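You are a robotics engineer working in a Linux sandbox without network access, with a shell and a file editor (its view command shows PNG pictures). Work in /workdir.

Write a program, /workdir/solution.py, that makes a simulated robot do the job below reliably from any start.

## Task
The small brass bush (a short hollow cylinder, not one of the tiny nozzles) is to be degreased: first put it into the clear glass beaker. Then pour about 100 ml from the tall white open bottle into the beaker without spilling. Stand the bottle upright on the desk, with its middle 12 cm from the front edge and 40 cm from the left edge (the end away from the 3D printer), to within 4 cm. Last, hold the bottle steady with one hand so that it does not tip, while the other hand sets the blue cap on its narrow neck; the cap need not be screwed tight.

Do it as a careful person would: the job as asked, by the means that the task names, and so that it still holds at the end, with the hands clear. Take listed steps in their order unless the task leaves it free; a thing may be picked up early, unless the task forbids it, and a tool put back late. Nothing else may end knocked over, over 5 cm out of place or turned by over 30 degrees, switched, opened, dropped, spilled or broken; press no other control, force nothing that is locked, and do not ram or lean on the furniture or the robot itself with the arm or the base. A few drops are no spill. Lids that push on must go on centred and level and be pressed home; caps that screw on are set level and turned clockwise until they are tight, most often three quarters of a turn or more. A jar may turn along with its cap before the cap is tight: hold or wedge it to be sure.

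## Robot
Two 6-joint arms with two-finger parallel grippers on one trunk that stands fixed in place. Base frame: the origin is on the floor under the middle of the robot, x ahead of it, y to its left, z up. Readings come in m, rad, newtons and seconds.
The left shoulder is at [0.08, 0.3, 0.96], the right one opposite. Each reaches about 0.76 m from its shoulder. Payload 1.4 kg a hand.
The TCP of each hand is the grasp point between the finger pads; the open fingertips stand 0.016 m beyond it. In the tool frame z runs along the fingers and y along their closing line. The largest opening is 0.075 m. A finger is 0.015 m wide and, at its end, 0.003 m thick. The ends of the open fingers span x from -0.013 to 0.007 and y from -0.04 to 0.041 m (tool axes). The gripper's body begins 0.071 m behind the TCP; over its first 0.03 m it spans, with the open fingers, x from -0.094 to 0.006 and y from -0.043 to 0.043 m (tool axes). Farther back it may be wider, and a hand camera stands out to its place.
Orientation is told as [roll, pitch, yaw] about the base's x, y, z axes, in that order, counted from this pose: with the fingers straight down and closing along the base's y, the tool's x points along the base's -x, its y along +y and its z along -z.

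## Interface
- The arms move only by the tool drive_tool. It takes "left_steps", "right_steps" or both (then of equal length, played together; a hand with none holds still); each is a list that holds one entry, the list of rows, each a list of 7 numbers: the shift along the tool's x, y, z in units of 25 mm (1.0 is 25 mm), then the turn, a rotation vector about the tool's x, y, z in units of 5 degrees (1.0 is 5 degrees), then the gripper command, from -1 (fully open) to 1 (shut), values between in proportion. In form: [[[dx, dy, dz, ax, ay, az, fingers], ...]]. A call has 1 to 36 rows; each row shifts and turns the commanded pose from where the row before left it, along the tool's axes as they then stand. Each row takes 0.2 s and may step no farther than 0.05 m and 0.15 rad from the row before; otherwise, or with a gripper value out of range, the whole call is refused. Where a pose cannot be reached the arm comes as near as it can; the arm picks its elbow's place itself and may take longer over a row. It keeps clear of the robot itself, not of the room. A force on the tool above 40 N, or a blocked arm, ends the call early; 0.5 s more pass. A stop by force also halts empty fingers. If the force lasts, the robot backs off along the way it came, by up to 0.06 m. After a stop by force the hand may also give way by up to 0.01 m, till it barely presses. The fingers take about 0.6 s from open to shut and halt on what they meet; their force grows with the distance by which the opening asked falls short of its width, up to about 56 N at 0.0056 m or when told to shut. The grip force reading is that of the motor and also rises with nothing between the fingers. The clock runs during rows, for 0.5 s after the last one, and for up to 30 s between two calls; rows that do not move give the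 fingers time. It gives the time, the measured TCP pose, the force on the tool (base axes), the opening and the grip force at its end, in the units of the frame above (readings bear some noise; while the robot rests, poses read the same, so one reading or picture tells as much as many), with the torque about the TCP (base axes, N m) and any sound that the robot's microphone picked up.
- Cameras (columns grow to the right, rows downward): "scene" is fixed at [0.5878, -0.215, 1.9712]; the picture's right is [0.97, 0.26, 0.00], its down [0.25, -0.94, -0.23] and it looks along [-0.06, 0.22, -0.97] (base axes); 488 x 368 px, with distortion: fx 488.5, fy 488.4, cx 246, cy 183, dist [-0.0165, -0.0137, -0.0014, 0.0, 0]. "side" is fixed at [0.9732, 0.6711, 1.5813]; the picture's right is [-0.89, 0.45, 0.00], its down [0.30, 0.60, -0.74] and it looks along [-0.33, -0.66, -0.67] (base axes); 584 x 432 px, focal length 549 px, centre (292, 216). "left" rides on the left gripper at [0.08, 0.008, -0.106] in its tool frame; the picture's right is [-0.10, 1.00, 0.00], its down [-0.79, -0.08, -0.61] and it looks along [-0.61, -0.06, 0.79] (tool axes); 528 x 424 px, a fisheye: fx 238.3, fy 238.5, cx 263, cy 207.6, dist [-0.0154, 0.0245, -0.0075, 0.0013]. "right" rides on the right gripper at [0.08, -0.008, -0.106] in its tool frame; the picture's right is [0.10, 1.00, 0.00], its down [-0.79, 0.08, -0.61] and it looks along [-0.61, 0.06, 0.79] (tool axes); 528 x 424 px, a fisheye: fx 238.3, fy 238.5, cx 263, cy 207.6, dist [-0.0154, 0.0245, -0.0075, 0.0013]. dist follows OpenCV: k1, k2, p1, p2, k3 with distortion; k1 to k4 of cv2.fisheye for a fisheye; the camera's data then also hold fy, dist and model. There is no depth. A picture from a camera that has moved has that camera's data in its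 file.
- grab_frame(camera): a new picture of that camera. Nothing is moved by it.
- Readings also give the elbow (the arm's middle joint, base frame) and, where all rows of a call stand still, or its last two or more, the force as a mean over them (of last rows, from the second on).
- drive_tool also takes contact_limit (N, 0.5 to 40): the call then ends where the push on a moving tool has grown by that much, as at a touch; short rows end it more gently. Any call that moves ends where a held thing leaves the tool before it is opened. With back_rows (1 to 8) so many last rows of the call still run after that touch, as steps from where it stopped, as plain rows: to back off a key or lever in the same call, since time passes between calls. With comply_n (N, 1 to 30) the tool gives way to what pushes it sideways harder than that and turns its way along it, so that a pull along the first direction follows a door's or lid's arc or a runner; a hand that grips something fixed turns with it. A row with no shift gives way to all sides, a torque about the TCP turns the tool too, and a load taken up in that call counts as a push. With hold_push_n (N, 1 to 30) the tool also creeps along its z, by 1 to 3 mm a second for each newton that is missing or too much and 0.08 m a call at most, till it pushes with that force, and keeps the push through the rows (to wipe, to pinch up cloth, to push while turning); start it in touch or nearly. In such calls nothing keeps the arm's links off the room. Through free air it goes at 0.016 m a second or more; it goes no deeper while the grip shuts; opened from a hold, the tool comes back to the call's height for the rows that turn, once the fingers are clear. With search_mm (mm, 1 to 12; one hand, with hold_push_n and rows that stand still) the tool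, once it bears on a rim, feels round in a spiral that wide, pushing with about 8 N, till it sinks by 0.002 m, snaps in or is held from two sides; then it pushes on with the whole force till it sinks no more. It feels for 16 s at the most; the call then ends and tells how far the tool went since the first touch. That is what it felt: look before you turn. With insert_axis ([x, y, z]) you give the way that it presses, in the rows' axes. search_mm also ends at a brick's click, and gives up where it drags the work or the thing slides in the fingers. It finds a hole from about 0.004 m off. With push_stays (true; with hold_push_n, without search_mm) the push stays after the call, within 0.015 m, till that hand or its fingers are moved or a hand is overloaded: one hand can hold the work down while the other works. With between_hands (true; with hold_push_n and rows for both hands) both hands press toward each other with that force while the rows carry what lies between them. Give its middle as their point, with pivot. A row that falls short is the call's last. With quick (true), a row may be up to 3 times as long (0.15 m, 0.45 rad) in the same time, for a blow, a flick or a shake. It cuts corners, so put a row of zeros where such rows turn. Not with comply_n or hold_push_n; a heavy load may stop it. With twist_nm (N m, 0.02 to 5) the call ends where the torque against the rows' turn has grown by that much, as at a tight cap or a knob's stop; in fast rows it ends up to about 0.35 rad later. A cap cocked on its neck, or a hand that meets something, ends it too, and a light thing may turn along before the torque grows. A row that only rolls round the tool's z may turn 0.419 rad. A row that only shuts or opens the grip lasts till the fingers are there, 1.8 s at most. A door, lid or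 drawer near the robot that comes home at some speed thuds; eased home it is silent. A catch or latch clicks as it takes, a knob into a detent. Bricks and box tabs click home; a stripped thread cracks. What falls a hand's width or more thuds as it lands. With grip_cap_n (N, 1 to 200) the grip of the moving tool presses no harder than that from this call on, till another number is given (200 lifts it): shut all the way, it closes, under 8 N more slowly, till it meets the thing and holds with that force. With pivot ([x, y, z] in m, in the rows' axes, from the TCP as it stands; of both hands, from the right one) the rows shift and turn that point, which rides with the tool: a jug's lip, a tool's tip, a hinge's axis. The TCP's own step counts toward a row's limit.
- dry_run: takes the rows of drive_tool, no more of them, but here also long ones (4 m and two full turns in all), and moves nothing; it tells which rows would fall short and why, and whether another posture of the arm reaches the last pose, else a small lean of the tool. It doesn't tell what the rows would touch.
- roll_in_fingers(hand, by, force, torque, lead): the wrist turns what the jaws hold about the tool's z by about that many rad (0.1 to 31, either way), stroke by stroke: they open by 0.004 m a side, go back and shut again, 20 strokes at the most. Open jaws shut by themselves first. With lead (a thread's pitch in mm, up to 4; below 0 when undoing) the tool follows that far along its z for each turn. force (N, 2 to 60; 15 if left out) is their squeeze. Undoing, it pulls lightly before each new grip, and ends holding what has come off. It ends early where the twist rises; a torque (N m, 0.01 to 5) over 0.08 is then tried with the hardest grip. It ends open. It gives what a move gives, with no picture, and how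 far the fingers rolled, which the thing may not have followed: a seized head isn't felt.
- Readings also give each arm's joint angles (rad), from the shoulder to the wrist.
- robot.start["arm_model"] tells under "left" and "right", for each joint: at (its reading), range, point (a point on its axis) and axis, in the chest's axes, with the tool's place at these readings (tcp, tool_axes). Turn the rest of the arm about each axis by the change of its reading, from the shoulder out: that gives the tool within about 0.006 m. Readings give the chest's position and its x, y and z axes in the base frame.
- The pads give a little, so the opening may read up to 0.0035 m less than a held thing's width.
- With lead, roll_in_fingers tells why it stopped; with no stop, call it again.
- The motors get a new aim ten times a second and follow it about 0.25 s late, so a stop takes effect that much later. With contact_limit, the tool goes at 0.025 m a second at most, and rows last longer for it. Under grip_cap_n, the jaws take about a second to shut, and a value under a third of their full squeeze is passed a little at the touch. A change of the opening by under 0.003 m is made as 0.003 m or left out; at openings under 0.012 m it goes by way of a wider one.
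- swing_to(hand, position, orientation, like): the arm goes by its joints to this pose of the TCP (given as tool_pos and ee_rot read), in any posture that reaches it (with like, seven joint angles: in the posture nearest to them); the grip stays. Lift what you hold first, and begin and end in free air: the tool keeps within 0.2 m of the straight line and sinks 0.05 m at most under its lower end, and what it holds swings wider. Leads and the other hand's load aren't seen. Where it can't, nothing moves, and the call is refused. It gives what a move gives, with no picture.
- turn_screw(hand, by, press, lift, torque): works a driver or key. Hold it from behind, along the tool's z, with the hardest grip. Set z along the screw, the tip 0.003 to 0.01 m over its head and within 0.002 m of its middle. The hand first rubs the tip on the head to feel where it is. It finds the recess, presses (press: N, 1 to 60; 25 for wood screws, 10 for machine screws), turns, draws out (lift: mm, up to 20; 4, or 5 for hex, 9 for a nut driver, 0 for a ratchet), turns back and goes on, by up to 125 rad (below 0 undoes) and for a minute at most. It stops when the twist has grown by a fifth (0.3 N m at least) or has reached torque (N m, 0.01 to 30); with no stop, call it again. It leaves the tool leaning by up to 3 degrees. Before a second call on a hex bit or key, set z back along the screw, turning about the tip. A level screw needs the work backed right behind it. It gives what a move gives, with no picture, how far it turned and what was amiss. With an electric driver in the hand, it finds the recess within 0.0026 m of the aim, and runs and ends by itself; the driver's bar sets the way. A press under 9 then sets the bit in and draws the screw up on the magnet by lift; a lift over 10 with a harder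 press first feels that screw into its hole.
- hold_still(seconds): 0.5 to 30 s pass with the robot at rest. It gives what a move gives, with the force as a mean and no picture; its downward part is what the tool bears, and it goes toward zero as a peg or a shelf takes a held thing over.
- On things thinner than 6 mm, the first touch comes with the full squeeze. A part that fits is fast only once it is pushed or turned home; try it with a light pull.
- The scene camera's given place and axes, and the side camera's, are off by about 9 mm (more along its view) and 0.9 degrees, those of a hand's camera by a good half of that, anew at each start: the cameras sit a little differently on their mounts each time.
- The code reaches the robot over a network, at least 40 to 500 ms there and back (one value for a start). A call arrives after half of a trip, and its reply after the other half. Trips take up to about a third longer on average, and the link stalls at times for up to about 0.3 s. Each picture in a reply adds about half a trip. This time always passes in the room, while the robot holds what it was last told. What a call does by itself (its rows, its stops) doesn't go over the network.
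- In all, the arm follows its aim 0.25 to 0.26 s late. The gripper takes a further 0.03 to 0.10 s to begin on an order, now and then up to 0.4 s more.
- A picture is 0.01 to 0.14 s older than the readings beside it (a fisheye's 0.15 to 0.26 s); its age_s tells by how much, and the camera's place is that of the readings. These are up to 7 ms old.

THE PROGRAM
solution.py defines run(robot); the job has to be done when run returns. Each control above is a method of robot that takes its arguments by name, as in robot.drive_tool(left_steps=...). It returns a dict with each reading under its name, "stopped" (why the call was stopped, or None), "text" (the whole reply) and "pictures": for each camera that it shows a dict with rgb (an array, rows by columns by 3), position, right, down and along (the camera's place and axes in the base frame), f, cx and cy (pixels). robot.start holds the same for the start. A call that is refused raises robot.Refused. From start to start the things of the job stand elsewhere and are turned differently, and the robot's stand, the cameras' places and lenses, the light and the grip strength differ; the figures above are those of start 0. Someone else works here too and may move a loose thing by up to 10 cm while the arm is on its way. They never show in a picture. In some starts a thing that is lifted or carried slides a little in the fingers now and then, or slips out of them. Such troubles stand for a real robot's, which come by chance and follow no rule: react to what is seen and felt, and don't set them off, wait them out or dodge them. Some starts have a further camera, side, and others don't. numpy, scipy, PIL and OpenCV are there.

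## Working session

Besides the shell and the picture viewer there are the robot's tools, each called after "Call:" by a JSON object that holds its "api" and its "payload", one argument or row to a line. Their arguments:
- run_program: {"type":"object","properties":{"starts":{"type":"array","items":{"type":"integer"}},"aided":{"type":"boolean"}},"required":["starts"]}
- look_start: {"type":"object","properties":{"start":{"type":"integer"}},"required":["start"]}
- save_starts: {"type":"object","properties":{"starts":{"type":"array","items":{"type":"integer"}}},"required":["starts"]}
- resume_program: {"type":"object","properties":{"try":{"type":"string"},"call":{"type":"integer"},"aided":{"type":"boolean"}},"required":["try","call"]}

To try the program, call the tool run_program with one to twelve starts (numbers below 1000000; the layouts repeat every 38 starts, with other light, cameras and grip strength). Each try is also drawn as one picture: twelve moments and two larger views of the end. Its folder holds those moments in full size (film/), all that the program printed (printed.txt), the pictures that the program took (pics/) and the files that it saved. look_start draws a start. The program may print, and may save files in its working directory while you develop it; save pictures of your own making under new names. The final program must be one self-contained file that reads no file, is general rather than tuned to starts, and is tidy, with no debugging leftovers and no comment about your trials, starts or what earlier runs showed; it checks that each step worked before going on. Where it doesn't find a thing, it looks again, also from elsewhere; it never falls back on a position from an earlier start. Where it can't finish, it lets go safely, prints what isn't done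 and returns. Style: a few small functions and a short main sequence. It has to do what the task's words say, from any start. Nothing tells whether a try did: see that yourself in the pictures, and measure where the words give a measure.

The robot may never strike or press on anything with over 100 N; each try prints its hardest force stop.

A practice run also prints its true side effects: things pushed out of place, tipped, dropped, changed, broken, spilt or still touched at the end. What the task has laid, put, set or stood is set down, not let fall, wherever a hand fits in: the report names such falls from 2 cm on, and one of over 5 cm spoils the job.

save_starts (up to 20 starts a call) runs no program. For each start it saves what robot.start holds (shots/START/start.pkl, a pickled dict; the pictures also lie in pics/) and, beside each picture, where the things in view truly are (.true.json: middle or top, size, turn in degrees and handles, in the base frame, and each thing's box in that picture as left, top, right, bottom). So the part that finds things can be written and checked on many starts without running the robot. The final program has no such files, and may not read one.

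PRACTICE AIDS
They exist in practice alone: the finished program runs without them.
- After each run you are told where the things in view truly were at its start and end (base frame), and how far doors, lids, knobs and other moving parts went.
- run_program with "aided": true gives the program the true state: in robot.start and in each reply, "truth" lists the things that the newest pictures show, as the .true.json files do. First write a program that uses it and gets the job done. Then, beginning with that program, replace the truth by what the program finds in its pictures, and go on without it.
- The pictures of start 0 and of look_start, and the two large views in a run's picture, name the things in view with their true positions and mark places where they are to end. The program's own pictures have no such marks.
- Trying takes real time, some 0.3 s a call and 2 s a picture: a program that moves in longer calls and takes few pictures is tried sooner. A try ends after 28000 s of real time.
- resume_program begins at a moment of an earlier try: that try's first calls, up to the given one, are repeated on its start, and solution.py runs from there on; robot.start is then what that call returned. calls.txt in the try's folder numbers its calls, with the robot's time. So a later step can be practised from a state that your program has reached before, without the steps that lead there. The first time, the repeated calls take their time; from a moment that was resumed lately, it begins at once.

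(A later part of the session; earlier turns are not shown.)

View /workdir/v/a.png

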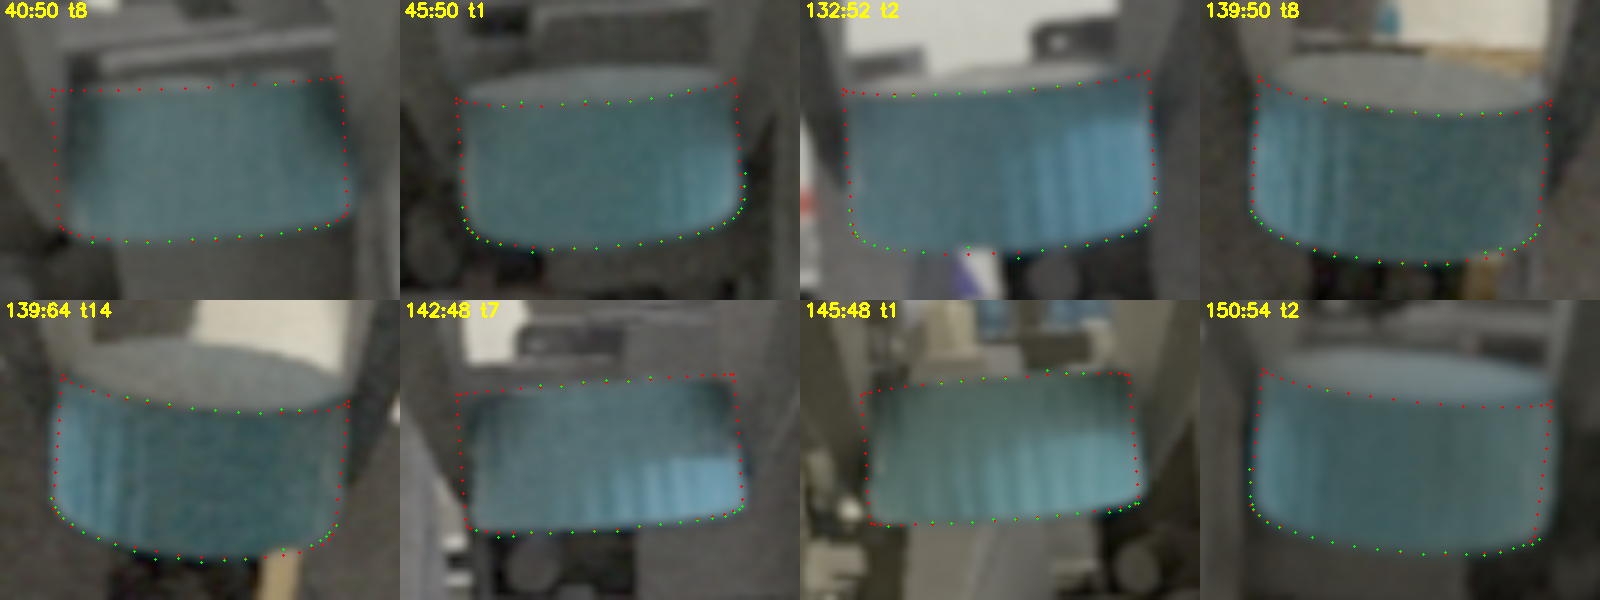

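```bash
cd /workdir && cat dev/src/60_cap*
```

```text
# ---------------------------------------------------------------- the cap

SEAT_DEPTH = 0.009          # how far the cap sinks over the neck
CAP_RELEASE = 0.045         # the opening that lets go of it


def on_neck(gap):
    return shift(np.multiply.outer(BOTTLE.height + np.asarray(gap), Z))


def plan_seat(scene, arm, hold, steadying):
    """What speaks against the best way to bring the cap onto the neck in plain sight, and the cap's spin in it.

    steadying gives the joint angles of the other arm.
    """
    spot, spins = scene.spots[BOTTLE], turn(Z, radians(np.arange(0, 360, 6)))
    ways = shift(spot) @ on_neck([0.025, -SEAT_DEPTH]) @ spins[:, None] @ inv(hold)
    space = scene.space(arm, [BOTTLE], other=(steadying, Hand(2 * BOTTLE.radius, spacing=0.008)))
    sight = space.sight_gaps(place(ways[:, 1] @ arm.mount), spot + 0.135 * Z)
    faults = (risk(space.margins(ways, Hand(CAP_RELEASE, CAP, hold, 0.012))) + np.exp(-sight.clip(0) / 0.012)
              + 0.02 * abs(arm.joints_for(ways[:, 0])[:, 4]))
    return best_of(faults, spins)


def plan_steady(scene, arm, hold):
    """What speaks against the other hand's best grasp of the bottle while this arm brings the cap; and the way to it."""
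    holder, best = scene.partner(arm), (np.inf, None)
    for tilt, height in ((85, 0.104), (90, 0.109), (85, 0.097), (90, 0.104), (80, 0.091), (75, 0.083)):
        for fault, way in zip(*side_grasps(scene, holder, tilt, height, -0.005)):
            if fault < min(best[0], 0.7):
                fault += plan_seat(scene, arm, hold, holder.joints_for(shift(scene.spots[BOTTLE]) @ way[-1]))[0]
                best = (fault, way) if fault < best[0] else best
    DBG('  plan_steady', round(best[0], 2), best[1] is not None and (np.degrees([np.arctan2(best[1][-1][1, 2], best[1][-1][0, 2]), np.arccos(-best[1][-1][2, 2])]).round(), best[1][-1][2, 3].round(3)))
    return best


def plan_cap(scene):
    """The arm, the opening and the way to a grasp of the cap that also serves for setting it on. Flat grasps serve best."""
    spot, later, options = scene.spots[CAP], copy(scene), []
    later.spots = {BEAKER: scene.spots[BEAKER], BOTTLE: scene.corner + GOAL}
    for tilts in ((48,), (53,), (35, 42), (0, 15, 25)):
        for arm in scene.free_arms():
            faults, ways = pinches(arm, CAP, spot, 0.055, tilts, (0,))
            fault, way = best_of(faults + risk(scene.space(arm, [CAP]).margins(shift(spot) @ ways, Hand(0.055))), ways)
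            if fault < np.inf:
                options.append((fault + min(plan_steady(later, arm, inv(way[-1]))[0], 1.5), arm, 0.055, way))
                DBG('  plan_cap', round(fault, 2), arm.name, 'tilt', np.degrees(np.arccos(-way[-1][2, 2])).round())
        if any(option[0] < 0.6 for option in options):
            break
    return choose(options, 'the cap is out of reach')[1:]


def sight_neck(arm, bottle):
    """The bottle's pose, as the hand that brings the cap sees it."""
    view = arm.look().without(carry(arm.pose @ arm.hold, thing_points(CAP)), 2)
    for _ in range(2):
        pose, _, share = measure([view], BOTTLE, bottle, (0.004, 0.004, 0.003), 0.005, spans=(10, 6, 3, 2))
        DBG('  neck', (1e3 * place(pose - bottle)).round(1), round(share, 2), 'cap off', (1e3 * (place(arm.pose @ arm.hold) - place(pose @ on_neck(0)))).round(1), 'elbow', np.degrees(arm.joints[2]).round())
        if share > 0.42:
            return pose
        bottle = shift(search([view], BOTTLE, place(bottle)[:2] - 0.025, place(bottle)[:2] + 0.025, 5)[0])
    raise Setback('the neck is not in plain sight')


def seat_cap(arm, foot, spin, start):
    """Lays the cap on the neck, start ahead of its middle, and slides it along the line of sight. Tells whether it sank."""
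    bottle = shift(foot)
    forward = unit(place(bottle - arm.pose @ arm.mount) * [1, 1, 0])
    DBG('  forward', forward.round(2))

    def tool(gap, ahead=start):
        return shift(place(bottle @ on_neck(gap)) + ahead * forward) @ spin @ inv(arm.hold)

    def depth():
        nonlocal bottle
        with suppress(Setback):
            bottle = sight_neck(arm, bottle)
        DBG('  gap', (1e3 * place(arm.pose @ arm.hold - bottle @ on_neck(0))).round(1))
        return place(bottle @ on_neck(0) - arm.pose @ arm.hold)[2]

    arm.glide(tool(0.03))
    check_hold(arm)
    for gap in (0.015, 0.007):
        bottle = sight_neck(arm, bottle)
        arm.settle(tool(gap), 0.001, 4)
    bottle = sight_neck(arm, bottle)
    arm.follow(arm.joints_for(tool(-0.002)), 0.1)
    for ahead in (0, 0, 0.001, 0.002, 0.003, 0.004, 0.005, 0.006):
        if depth() > SEAT_DEPTH / 3:
            break
        arm.press(tool(0, start + ahead), 0.001 if ahead else 0.003)
    for _ in range(3):
        if not SEAT_DEPTH / 3 < depth() < SEAT_DEPTH:
            break
        arm.press(arm.pose, 0.003)
    return depth() > SEAT_DEPTH / 2


def cap_shows(view, cap):
    """Whether the cap shows at about this pose."""
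    pose, _, share = measure([view], CAP, cap, 0.004, 0.02, spans=(12, 8, 5, 3, 2))
    DBG('  cap_shows', (1e3 * place(pose - cap)).round(1), round(share, 2))
    return share > 0.3


def set_cap(scene):
    if norm(scene.spots.get(BOTTLE, np.zeros(3)) - scene.corner - GOAL) > 0.028:
        stand_bottle(scene)
    withdraw(scene)
    arm = scene.holder(CAP)
    if arm and plan_steady(scene, arm, arm.hold)[0] > 1.1:      # a fresh grasp, by either hand, may leave more room
        set_down(scene, arm, scene.corner + DESK_MIDDLE, 0.12)
        withdraw(scene)
    arm = pick_up(scene, CAP, plan_cap, 22)
    withdraw(scene)
    holder = scene.partner(arm)
    _, way = choose([plan_steady(scene, arm, arm.hold)], 'the two hands have no room at the bottle')
    holder.open()
    foot = close_in(scene, holder, BOTTLE, way)
    holder.squeeze(25)
    scene.spots[BOTTLE] = on_desk(place(holder.pose @ inv(way[-1])))      # the hand may have shifted it
    if holder.opening < 1.6 * BOTTLE.radius:
        raise Setback('the bottle is not held')
    _, spin = choose([plan_seat(scene, arm, arm.hold, holder.joints)], 'the two hands have no room at the bottle')
    scene.travel(arm, shift(scene.spots[BOTTLE]) @ on_neck(0.03) @ spin @ inv(arm.hold))
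    if not any(seat_cap(arm, scene.spots[BOTTLE], spin, start) for start in (0, -0.006, -0.003)):
        raise Setback('the cap does not sink over the neck')
    cap = arm.pose @ arm.hold
    arm.open(CAP_RELEASE)
    arm.glide(shift(0.035 * Z) @ arm.pose)
    on_bottle = cap_shows(arm.look(), cap)
    scene.park(arm)
    holder.open()
    holder.glide(shift(foot) @ way[0], 0.02)
    if not (on_bottle or cap_shows(holder.look(), cap)):
        raise Setback('the cap is not seen on the bottle')
    scene.loose.remove(CAP)
```

```bash
cd /workdir && cat dev/src/20_see*
```

```text
# ---------------------------------------------------------------- shapes

@dataclass(eq=False)
class Thing:
    """A solid of revolution. Its own frame has the origin under its middle and z up its axis."""
    name: str
    profile: tuple        # (radius, height) from the foot to the top
    tint: tuple           # the mix of log red, green and blue in which it outshines the desk
    contrast: float       # by about how much at the least
    topless: bool = False  # whether its outline leaves out the top face

    @property
    def radius(self):
        return self.profile[0][0]

    @property
    def height(self):
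        return self.profile[-1][1]


GREY = (1 / 3, 1 / 3, 1 / 3)
BUSH = Thing('brass bush', ((0.008, 0), (0.008, 0.016)), (1, 0, -1), 0.6)
BEAKER = Thing('beaker', ((0.035, 0), (0.035, 0.095)), GREY, 0.15)
BOTTLE = Thing('bottle', ((0.033, 0), (0.033, 0.110), (0.0135, 0.137), (0.0135, 0.155)), GREY, 0.8)
CAP = Thing('cap', ((0.017, 0), (0.017, 0.016)), (-1, 0, 1), 0.6)
CAP_WALL = replace(CAP, topless=True)       # at a grazing view the cap's top looks grey


def outline(thing, eye, detail=6):
    """Points round a thing's silhouette as seen from eye, both in its own frame."""
    radius, height = np.array(thing.profile, float).T
    away, above = norm(eye[..., :2], axis=-1, keepdims=True), eye[..., 2:]
    flare = np.diff(radius) / np.diff(height)
    grazing = np.arccos(np.clip((radius[1:] + flare * (above - height[1:])) / away, -1, 1))
    grazing = np.concatenate([np.pi * (above < 0), grazing, np.pi * (above > height[-1]) * (not thing.topless)], -1)
    knots = 2 * len(radius)
    blend = np.maximum(0, 1 - abs(np.arange((knots - 1) * detail + 1)[:, None] / detail - np.arange(knots)))
    blend = np.concatenate([blend, blend[-2::-1]])
    angle = np.repeat(grazing, 2, -1)[..., 1:-1] @ blend.T
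    angle[..., len(blend) // 2 + 1:] *= -1
    angle += np.arctan2(eye[..., 1:2], eye[..., :1])
    radius, height = blend @ np.repeat(radius, 2), blend @ np.repeat(height, 2)
    return np.stack([radius * np.cos(angle), radius * np.sin(angle), height + 0 * angle], -1)


# Cross-sections along the tool's z: (z, least x, most x, thickness). A finger's start at its pad.
FINGER = ((0.016, -0.011, 0.006, 0.003), (0.0, -0.022, 0.006, 0.009), (-0.02, -0.04, 0.006, 0.019),
          (-0.03, -0.06, 0.006, 0.025), (-0.042, -0.097, 0.006, 0.031), (-0.06, -0.097, 0.006, 0.031))
PALM = ((-0.06, -0.097, 0.008, 0.045), (-0.085, -0.097, 0.008, 0.045))
MOTOR = ((-0.085, -0.074, -0.014, 0.03), (-0.17, -0.074, -0.014, 0.03))
FINGERTIP = np.array([0.006, 0.0015, 0.016])
CAMERA_RADIUS = 0.016


def hand_parts(opening):
    """The corners of each cross-section of the two fingers, the palm and the motor."""
    def sections(rows, inner, sign):
        return np.array([[(x, sign * y, z) for x, y in ((back, inner(t)), (front, inner(t)), (front, outer), (back, outer))]
                         for z, back, front, t in rows for outer in [max(inner(t), 0) + t]])
    return ([sections(FINGER, lambda t: opening / 2, sign) for sign in (1, -1)]
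            + [sections(rows, lambda t: -t, 1) for rows in (PALM, MOTOR)])


# ---------------------------------------------------------------- pictures

class View:
    """A picture from a hand's camera, with the joint readings that go with it."""

    def __init__(self, arm, picture, opening):
        self.arm, self.opening = arm, opening
        self.joints = solve_joints(arm.base, camera_pose(picture) @ inv(arm.mount))
        self.focal = np.array([picture['f'], picture['fy']])
        self.centre = np.array([picture['cx'], picture['cy']])
        angle = np.linspace(0, 1.3, 300)
        self.lens = angle, angle * np.polyval([*picture['dist'][::-1], 1], angle ** 2)
        self.rgb = cv2.GaussianBlur(picture['rgb'].astype(np.float32), (0, 0), 0.6)
        self.logs = np.log(self.rgb + 6)
        self.free = self.unhidden()
        self.lines = self.straight_edges()

    @property
    def camera(self):
        return arm_model(self.arm.base, self.joints, self.arm.errors)[1] @ mount_model(self.arm.mount, self.arm.errors)

    def pixels(self, points):
        """Where points of the camera's frame show."""
        off_axis = np.hypot(points[..., 0], points[..., 1]) + 1e-9
        bent = np.interp(np.arctan2(off_axis, points[..., 2]), *self.lens)
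        return points[..., :2] * (bent / off_axis)[..., None] * self.focal + self.centre

    def rays(self, pixels):
        flat = (pixels - self.centre) / self.focal
        angle = np.interp(norm(flat, axis=-1, keepdims=True), *self.lens[::-1])
        return np.concatenate([unit(flat) * np.sin(angle), np.cos(angle)], -1)

    def project(self, points):
        return self.pixels(carry(inv(self.camera), points))

    def unhidden(self):
        """1 where the picture shows the room, 0 on the own hand and outside the lens."""
        free = np.zeros(self.rgb.shape[:2], np.float32)
        cv2.circle(free, self.centre.astype(int).tolist(), int(1.08 * self.focal[0]), 1, -1)
        to_camera = inv(mount_model(self.arm.mount, self.arm.errors))
        for part in hand_parts(self.opening):
            for pair in zip(part, part[1:]):
                corners = np.concatenate(pair)
                points = (corners[:, None] + corners).reshape(-1, 3) / 2
                cv2.fillConvexPoly(free, cv2.convexHull(self.pixels(carry(to_camera, points)).astype(np.int32)), 0)
        return cv2.erode(free, np.ones((9, 9)), borderValue=0)

    def without(self, points, margin=3):
        """This view with what covers these points left out."""
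        view, cover = copy(self), np.zeros_like(self.free)
        cv2.fillConvexPoly(cover, cv2.convexHull(self.project(points).round().astype(np.int32)), 1)
        view.free = self.free * (1 - cv2.dilate(cover, np.ones((2 * margin + 1, 2 * margin + 1))))
        return view

    def straight_edges(self):
        """For each straight edge: the normal of its plane, the ray to its middle, its angular error."""
        grey = (16 * np.sqrt(self.rgb.mean(-1))).clip(0, 255).astype(np.uint8)
        ends = cv2.createLineSegmentDetector(cv2.LSD_REFINE_STD, 1.0, 0.6, 1.0).detect(grey)[0]
        ends = np.zeros((0, 2, 2)) if ends is None else ends.reshape(-1, 2, 2)
        length = norm(ends[:, 0] - ends[:, 1], axis=-1)
        keep = (length > 14) & (sample(self.free, ends).min(-1) > 0.5)
        rays = self.rays(ends[keep])
        return unit(np.cross(rays[:, 0], rays[:, 1])), unit(rays.sum(1)), 0.005 + 0.35 / length[keep]


def camera_pose(picture):
    axes = np.array([picture['right'], picture['down'], picture['along']]).T
    return shift(picture['position']) @ turn(Rotation.from_matrix(axes).as_rotvec())


def sample(image, pixels):
    flat = np.float32(pixels).reshape(-1, 2)
    sheet = np.resize(flat, (len(flat) // 1024 + 1, 1024, 2))
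    values = cv2.remap(image, sheet, None, cv2.INTER_LINEAR).reshape(-1, *image.shape[2:])
    return values[:len(flat)].reshape(pixels.shape[:-1] + image.shape[2:])


def pieces(pixels):
    """Middles, outward normals and lengths of the pieces of an outline in the picture."""
    step = np.diff(pixels, axis=-2)
    return pixels[..., 1:, :] - step / 2, unit(step[..., ::-1] * [-1, 1]), norm(step, axis=-1)


def silhouette(view, thing, pose, detail):
    to_camera = inv(view.camera) @ pose
    points = outline(thing, place(inv(to_camera)), detail)
    return points, *pieces(view.pixels(carry(to_camera, points)))


def match(views, thing, poses, width):
    """How well the thing stands out at each pose, from -1 to 1; hidden outline counts for nothing."""
    total, seen = 0, 0
    for view in views:
        _, middle, normal, length = silhouette(view, thing, poses, 4)
        weight = sample(view.free, middle) * length / length.sum(-1, keepdims=True)
        shade = cv2.GaussianBlur(view.logs @ np.float32(thing.tint), (0, 0), width / 3)
        step = sample(shade, middle - width * normal) - sample(shade, middle + width * normal)
        score = np.interp(step / thing.contrast, (-1, 1, 4, 8), (-1, 1, 1, 0))
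        if thing is BOTTLE:         # before the light wall, a faint edge of either sign has to do
            along = width * normal[..., ::-1] * [-1, 1]
            askew = sample(shade, middle - along) - sample(shade, middle + along)
            score = np.where(abs(step) < 0.5, 0.8 * (step ** 2 - askew ** 2) / (step ** 2 + askew ** 2 + 0.01), score)
        total = total + (weight * score).sum(-1)
        seen = seen + weight.sum(-1)
    return total / np.maximum(seen, 0.7 * np.sqrt(len(views)))


def search(views, thing, low, high, width=2.0, taken=()):
    """The best place on the desk between two corners and off the taken (spot, radius) pairs, and its match."""
    for step in (0.005, 0.0015):
        x, y = grid(*[np.arange(a, b + step, step) for a, b in zip(low, high)])
        feet = np.stack([x, y, np.full_like(x, DESK_HEIGHT)], -1)
        scores = np.concatenate([match(views, thing, shift(part), width)
                                 for part in np.array_split(feet, len(feet) // 4000 + 1)])
        for spot, radius in taken:
            scores[norm(feet - spot, axis=-1) < radius + thing.radius - 0.005] = -1
        best = feet[scores.argmax()]
        low, high = best[:2] - 0.006, best[:2] + 0.006
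    return best, scores.max()


def trace(view, thing, pose, span):
    """Looks across the expected outline for the real one.

    Gives outline points in the thing's frame, the planes through the lens that they
    are seen in, and the share of the outline that each stands for.
    """
    points, middle, normal, length = silhouette(view, thing, pose, 10)
    across = np.arange(-span - 1, span + 1.01, 0.25)
    comb = middle[:, None] + across[:, None] * normal[:, None]
    colour, shade = sample(view.rgb, comb), sample(view.logs, comb) @ thing.tint
    jump = norm(colour[:, :-8] - colour[:, 8:], axis=-1)
    rise = jump / 30 if thing is BOTTLE else (shade[:, :-8] - shade[:, 8:]) / thing.contrast
    strength = jump * np.clip(rise, 0, 1)
    peak = (strength * np.exp(-0.5 * (across[4:-4] / span) ** 2)).argmax(1)
    rows = np.arange(len(peak))
    near = np.maximum(strength - 0.7 * strength[rows, peak, None], 0) * (abs(np.arange(strength.shape[1]) - peak[:, None]) < 6)
    edge = middle + (near @ across[4:-4] / (near.sum(1) + 1e-9))[:, None] * normal
    along = normal[:, ::-1] * [-1, 1]
    askew = norm(sample(view.rgb, edge + 2 * along) - sample(view.rgb, edge - 2 * along), axis=-1) / (jump[rows, peak] + 1e-9)
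    good = (rise[rows, peak] > 0.3) & (askew < 0.7) & (sample(view.free, edge) > 0.5) & (length > 0.05)
    planes = unit(np.cross(view.rays(edge), view.rays(edge + along)))
    return ((points[1:] + points[:-1]) / 2)[good], planes[good], (length / length.sum())[good]


def soften(errors, scale=1.0):
    """Residuals whose squares grow only slowly for outliers."""
    return np.sign(errors) * scale * np.sqrt(np.log1p((errors / scale) ** 2))


def off_plane(points, planes):
    """How far points of the camera's frame lie from their planes, in about pixels."""
    return 240 * (unit(points) * planes).sum(-1)


def measure(views, thing, pose, slack, lean=1e-4, spans=(5, 3, 2)):
    """Fits a thing's pose to its outlines. Gives the pose, the traces and the share of outline that fits."""
    middle = shift(Z * thing.height / 2)
    lenses = [inv(view.camera) for view in views]
    prior = np.r_[np.broadcast_to(slack, 3), lean, lean, 0.25]       # the last is the blur's share in the size, in pixels

    def moved(change):
        return shift(change[:3]) @ pose @ middle @ turn([*change[3:5], 0]) @ inv(middle)

    def misses(change):
        return np.concatenate([off_plane(carry(lens @ moved(change), points), planes)
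                               for lens, (points, planes, _) in zip(lenses, traces)]) + change[5]

    change = np.zeros(6)
    for span in spans:
        traces = [trace(view, thing, moved(change), span) for view in views]
        shares = np.concatenate([share for _, _, share in traces])
        change = least_squares(lambda c: np.r_[soften(misses(c), span / 4) * 10 * np.sqrt(shares), c / prior],
                               change, x_scale=prior, method='lm').x
    return moved(change), traces, shares[abs(misses(change)) < 1].sum() / len(views)


def fingertips(view):
    """The fingertips that stand out against a light wall, as (point of the tool, ray) pairs."""
    found = []
    to_camera = inv(mount_model(view.arm.mount, view.arm.errors))
    for sign in (1, -1) if view.opening > 0.03 else (0,):
        tip = (FINGERTIP + Y * view.opening / 2) * [1, sign, 1]
        pixel, root = view.pixels(carry(to_camera, np.array([tip, tip + [0, sign * 0.004, -0.02]])))
        outward = unit(pixel - root)
        along, across = np.mgrid[-30:22:0.25, -24:24:0.25]
        window = pixel + along[..., None] * outward + across[..., None] * outward[::-1] * [-1, 1]
        grey = sample(view.rgb.mean(-1), window)
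        dark, light = np.percentile(grey[:40], 5), np.median(grey[-60:])
        _, labels, stats, _ = cv2.connectedComponentsWithStats(np.uint8(grey < (dark + light) / 2))
        if light < 1.6 * dark or len(stats) < 2:
            continue
        finger = labels == 1 + stats[1:, cv2.CC_STAT_AREA].argmax()
        end = finger & (along > along[finger].max() - 3)
        if along[end].max() < 20 and np.ptp(across[end]) < 10:
            found.append((tip, view.rays(window[end].mean(0) + outward)))
    return found


# ---------------------------------------------------------------- calibration

# An arm's errors: six joint offsets, the sag of three joints, the camera's turn and shift
# on its mount, the shoulder's shift. Together they leave the TCP about where it reads at the home pose.
USUAL_ERRORS = np.r_[radians([0.8, 1.6, 1.8, 4, 2, 4, 0.6, 0.9, 0.7, 0.5, 0.5, 0.5]), 0.004, 0.004, 0.006, 0.04, 0.03, 0.02]
LEVERS = np.array([[1, 0, 0], [0.7, 1, 0], [0.3, 0.4, 1]])


def joint_errors(joints, errors):
    sag = np.sin(np.cumsum(joints[..., 1:4], -1) - [0, ELBOW_KINK, 0]) @ LEVERS * errors[..., 6:9]
    return errors[..., :6] + sag @ np.eye(6)[1:4]


def mount_model(mount, errors):
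    return mount @ shift(errors[..., 12:15]) @ turn(errors[..., 9:12])


def arm_model(base, joints, errors):
    return skeleton(base + errors[..., None, 15:], joints + joint_errors(joints, errors))


def stack(groups, widths):
    """Joins the groups' arrays column by column, with a first column that tells each row's group."""
    columns = [np.concatenate([np.zeros((0, w)), *[np.reshape(g[i], (-1, w)) for g in groups]])
               for i, w in enumerate(widths)]
    return np.repeat(np.arange(len(groups)), [len(g[0]) for g in groups]).astype(int), *columns


def calibrate(arms, views, sightings, scales=(1,)):
    """Fits the arms' errors and the things' places to all that was seen.

    A sighting is (view, spot, trace); a spot is the foot of a thing, which is updated in place.
    """
    spots = list({id(spot): spot for _, spot, _ in sightings}.values())
    arm_of = [arms.index(view.arm) for view in views]
    bases = np.array([view.arm.base for view in views])[:, None]
    joints, mounts = np.array([view.joints for view in views]), np.array([view.arm.mount for view in views])
    line_view, normals, middles, spread = stack([view.lines for view in views], (3, 3, 1))
    which, points, planes, shares = stack([seen for _, _, seen in sightings], (3, 3, 1))
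    edge_view = np.array([views.index(view) for view, _, _ in sightings], int)[which]
    edge_spot = np.array([[id(s) for s in spots].index(id(spot)) for _, spot, _ in sightings], int)[which]
    tip_arm, tips, tip_rays = stack([([t for t, _ in arm.tips], [r for _, r in arm.tips]) for arm in arms], (3, 3))
    start = np.concatenate([arm.errors for arm in arms] + [spot[:2] for spot in spots])
    count = len(arms) * len(USUAL_ERRORS)
    shoulders, homes = np.array([arm.base for arm in arms])[:, None], np.array([arm.home for arm in arms])

    def residuals(values, scale):
        errors, feet = values[:count].reshape(len(arms), -1), values[count:].reshape(-1, 2)
        cameras = arm_model(bases, joints, errors[arm_of])[1] @ mount_model(mounts, errors[arm_of])
        axes = cameras[line_view, :3, :3]
        askew = np.einsum('nij,nj->ni', axes, normals) / np.sqrt(1.05 - np.einsum('nij,nj->ni', axes, middles) ** 2)
        askew = np.take_along_axis(askew, abs(askew).argmin(1)[:, None], 1) / spread
        in_room = points + np.c_[feet, np.full(len(feet), DESK_HEIGHT)][edge_spot]
        missed = off_plane(carry(inv(cameras)[edge_view], in_room[:, None])[:, 0], planes)
        lenses = inv(mount_model(np.array([arm.mount for arm in arms]), errors))
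        return np.r_[0.5 * scale * np.tanh(askew[:, 0] / scale),
                     soften(missed, scale ** 2) * 5 * np.sqrt(shares[:, 0]),
                     soften(800 * (unit(carry(lenses[tip_arm], tips[:, None])[:, 0]) - tip_rays), 3 * scale).ravel(),
                     place(arm_model(shoulders, homes, errors)[1] - skeleton(shoulders, homes)[1]).ravel() / 0.002,
                     (errors / USUAL_ERRORS).ravel(), (values - start)[count:] / 0.1]

    values = start
    for scale in scales:
        values = least_squares(residuals, values, args=(1.5 * scale,), x_scale=0.01, method='lm', ftol=1e-4).x
    for arm, errors in zip(arms, values[:count].reshape(len(arms), -1)):
        arm.errors = errors
    for spot, foot in zip(spots, values[count:].reshape(-1, 2)):
        spot[:2] = foot
```

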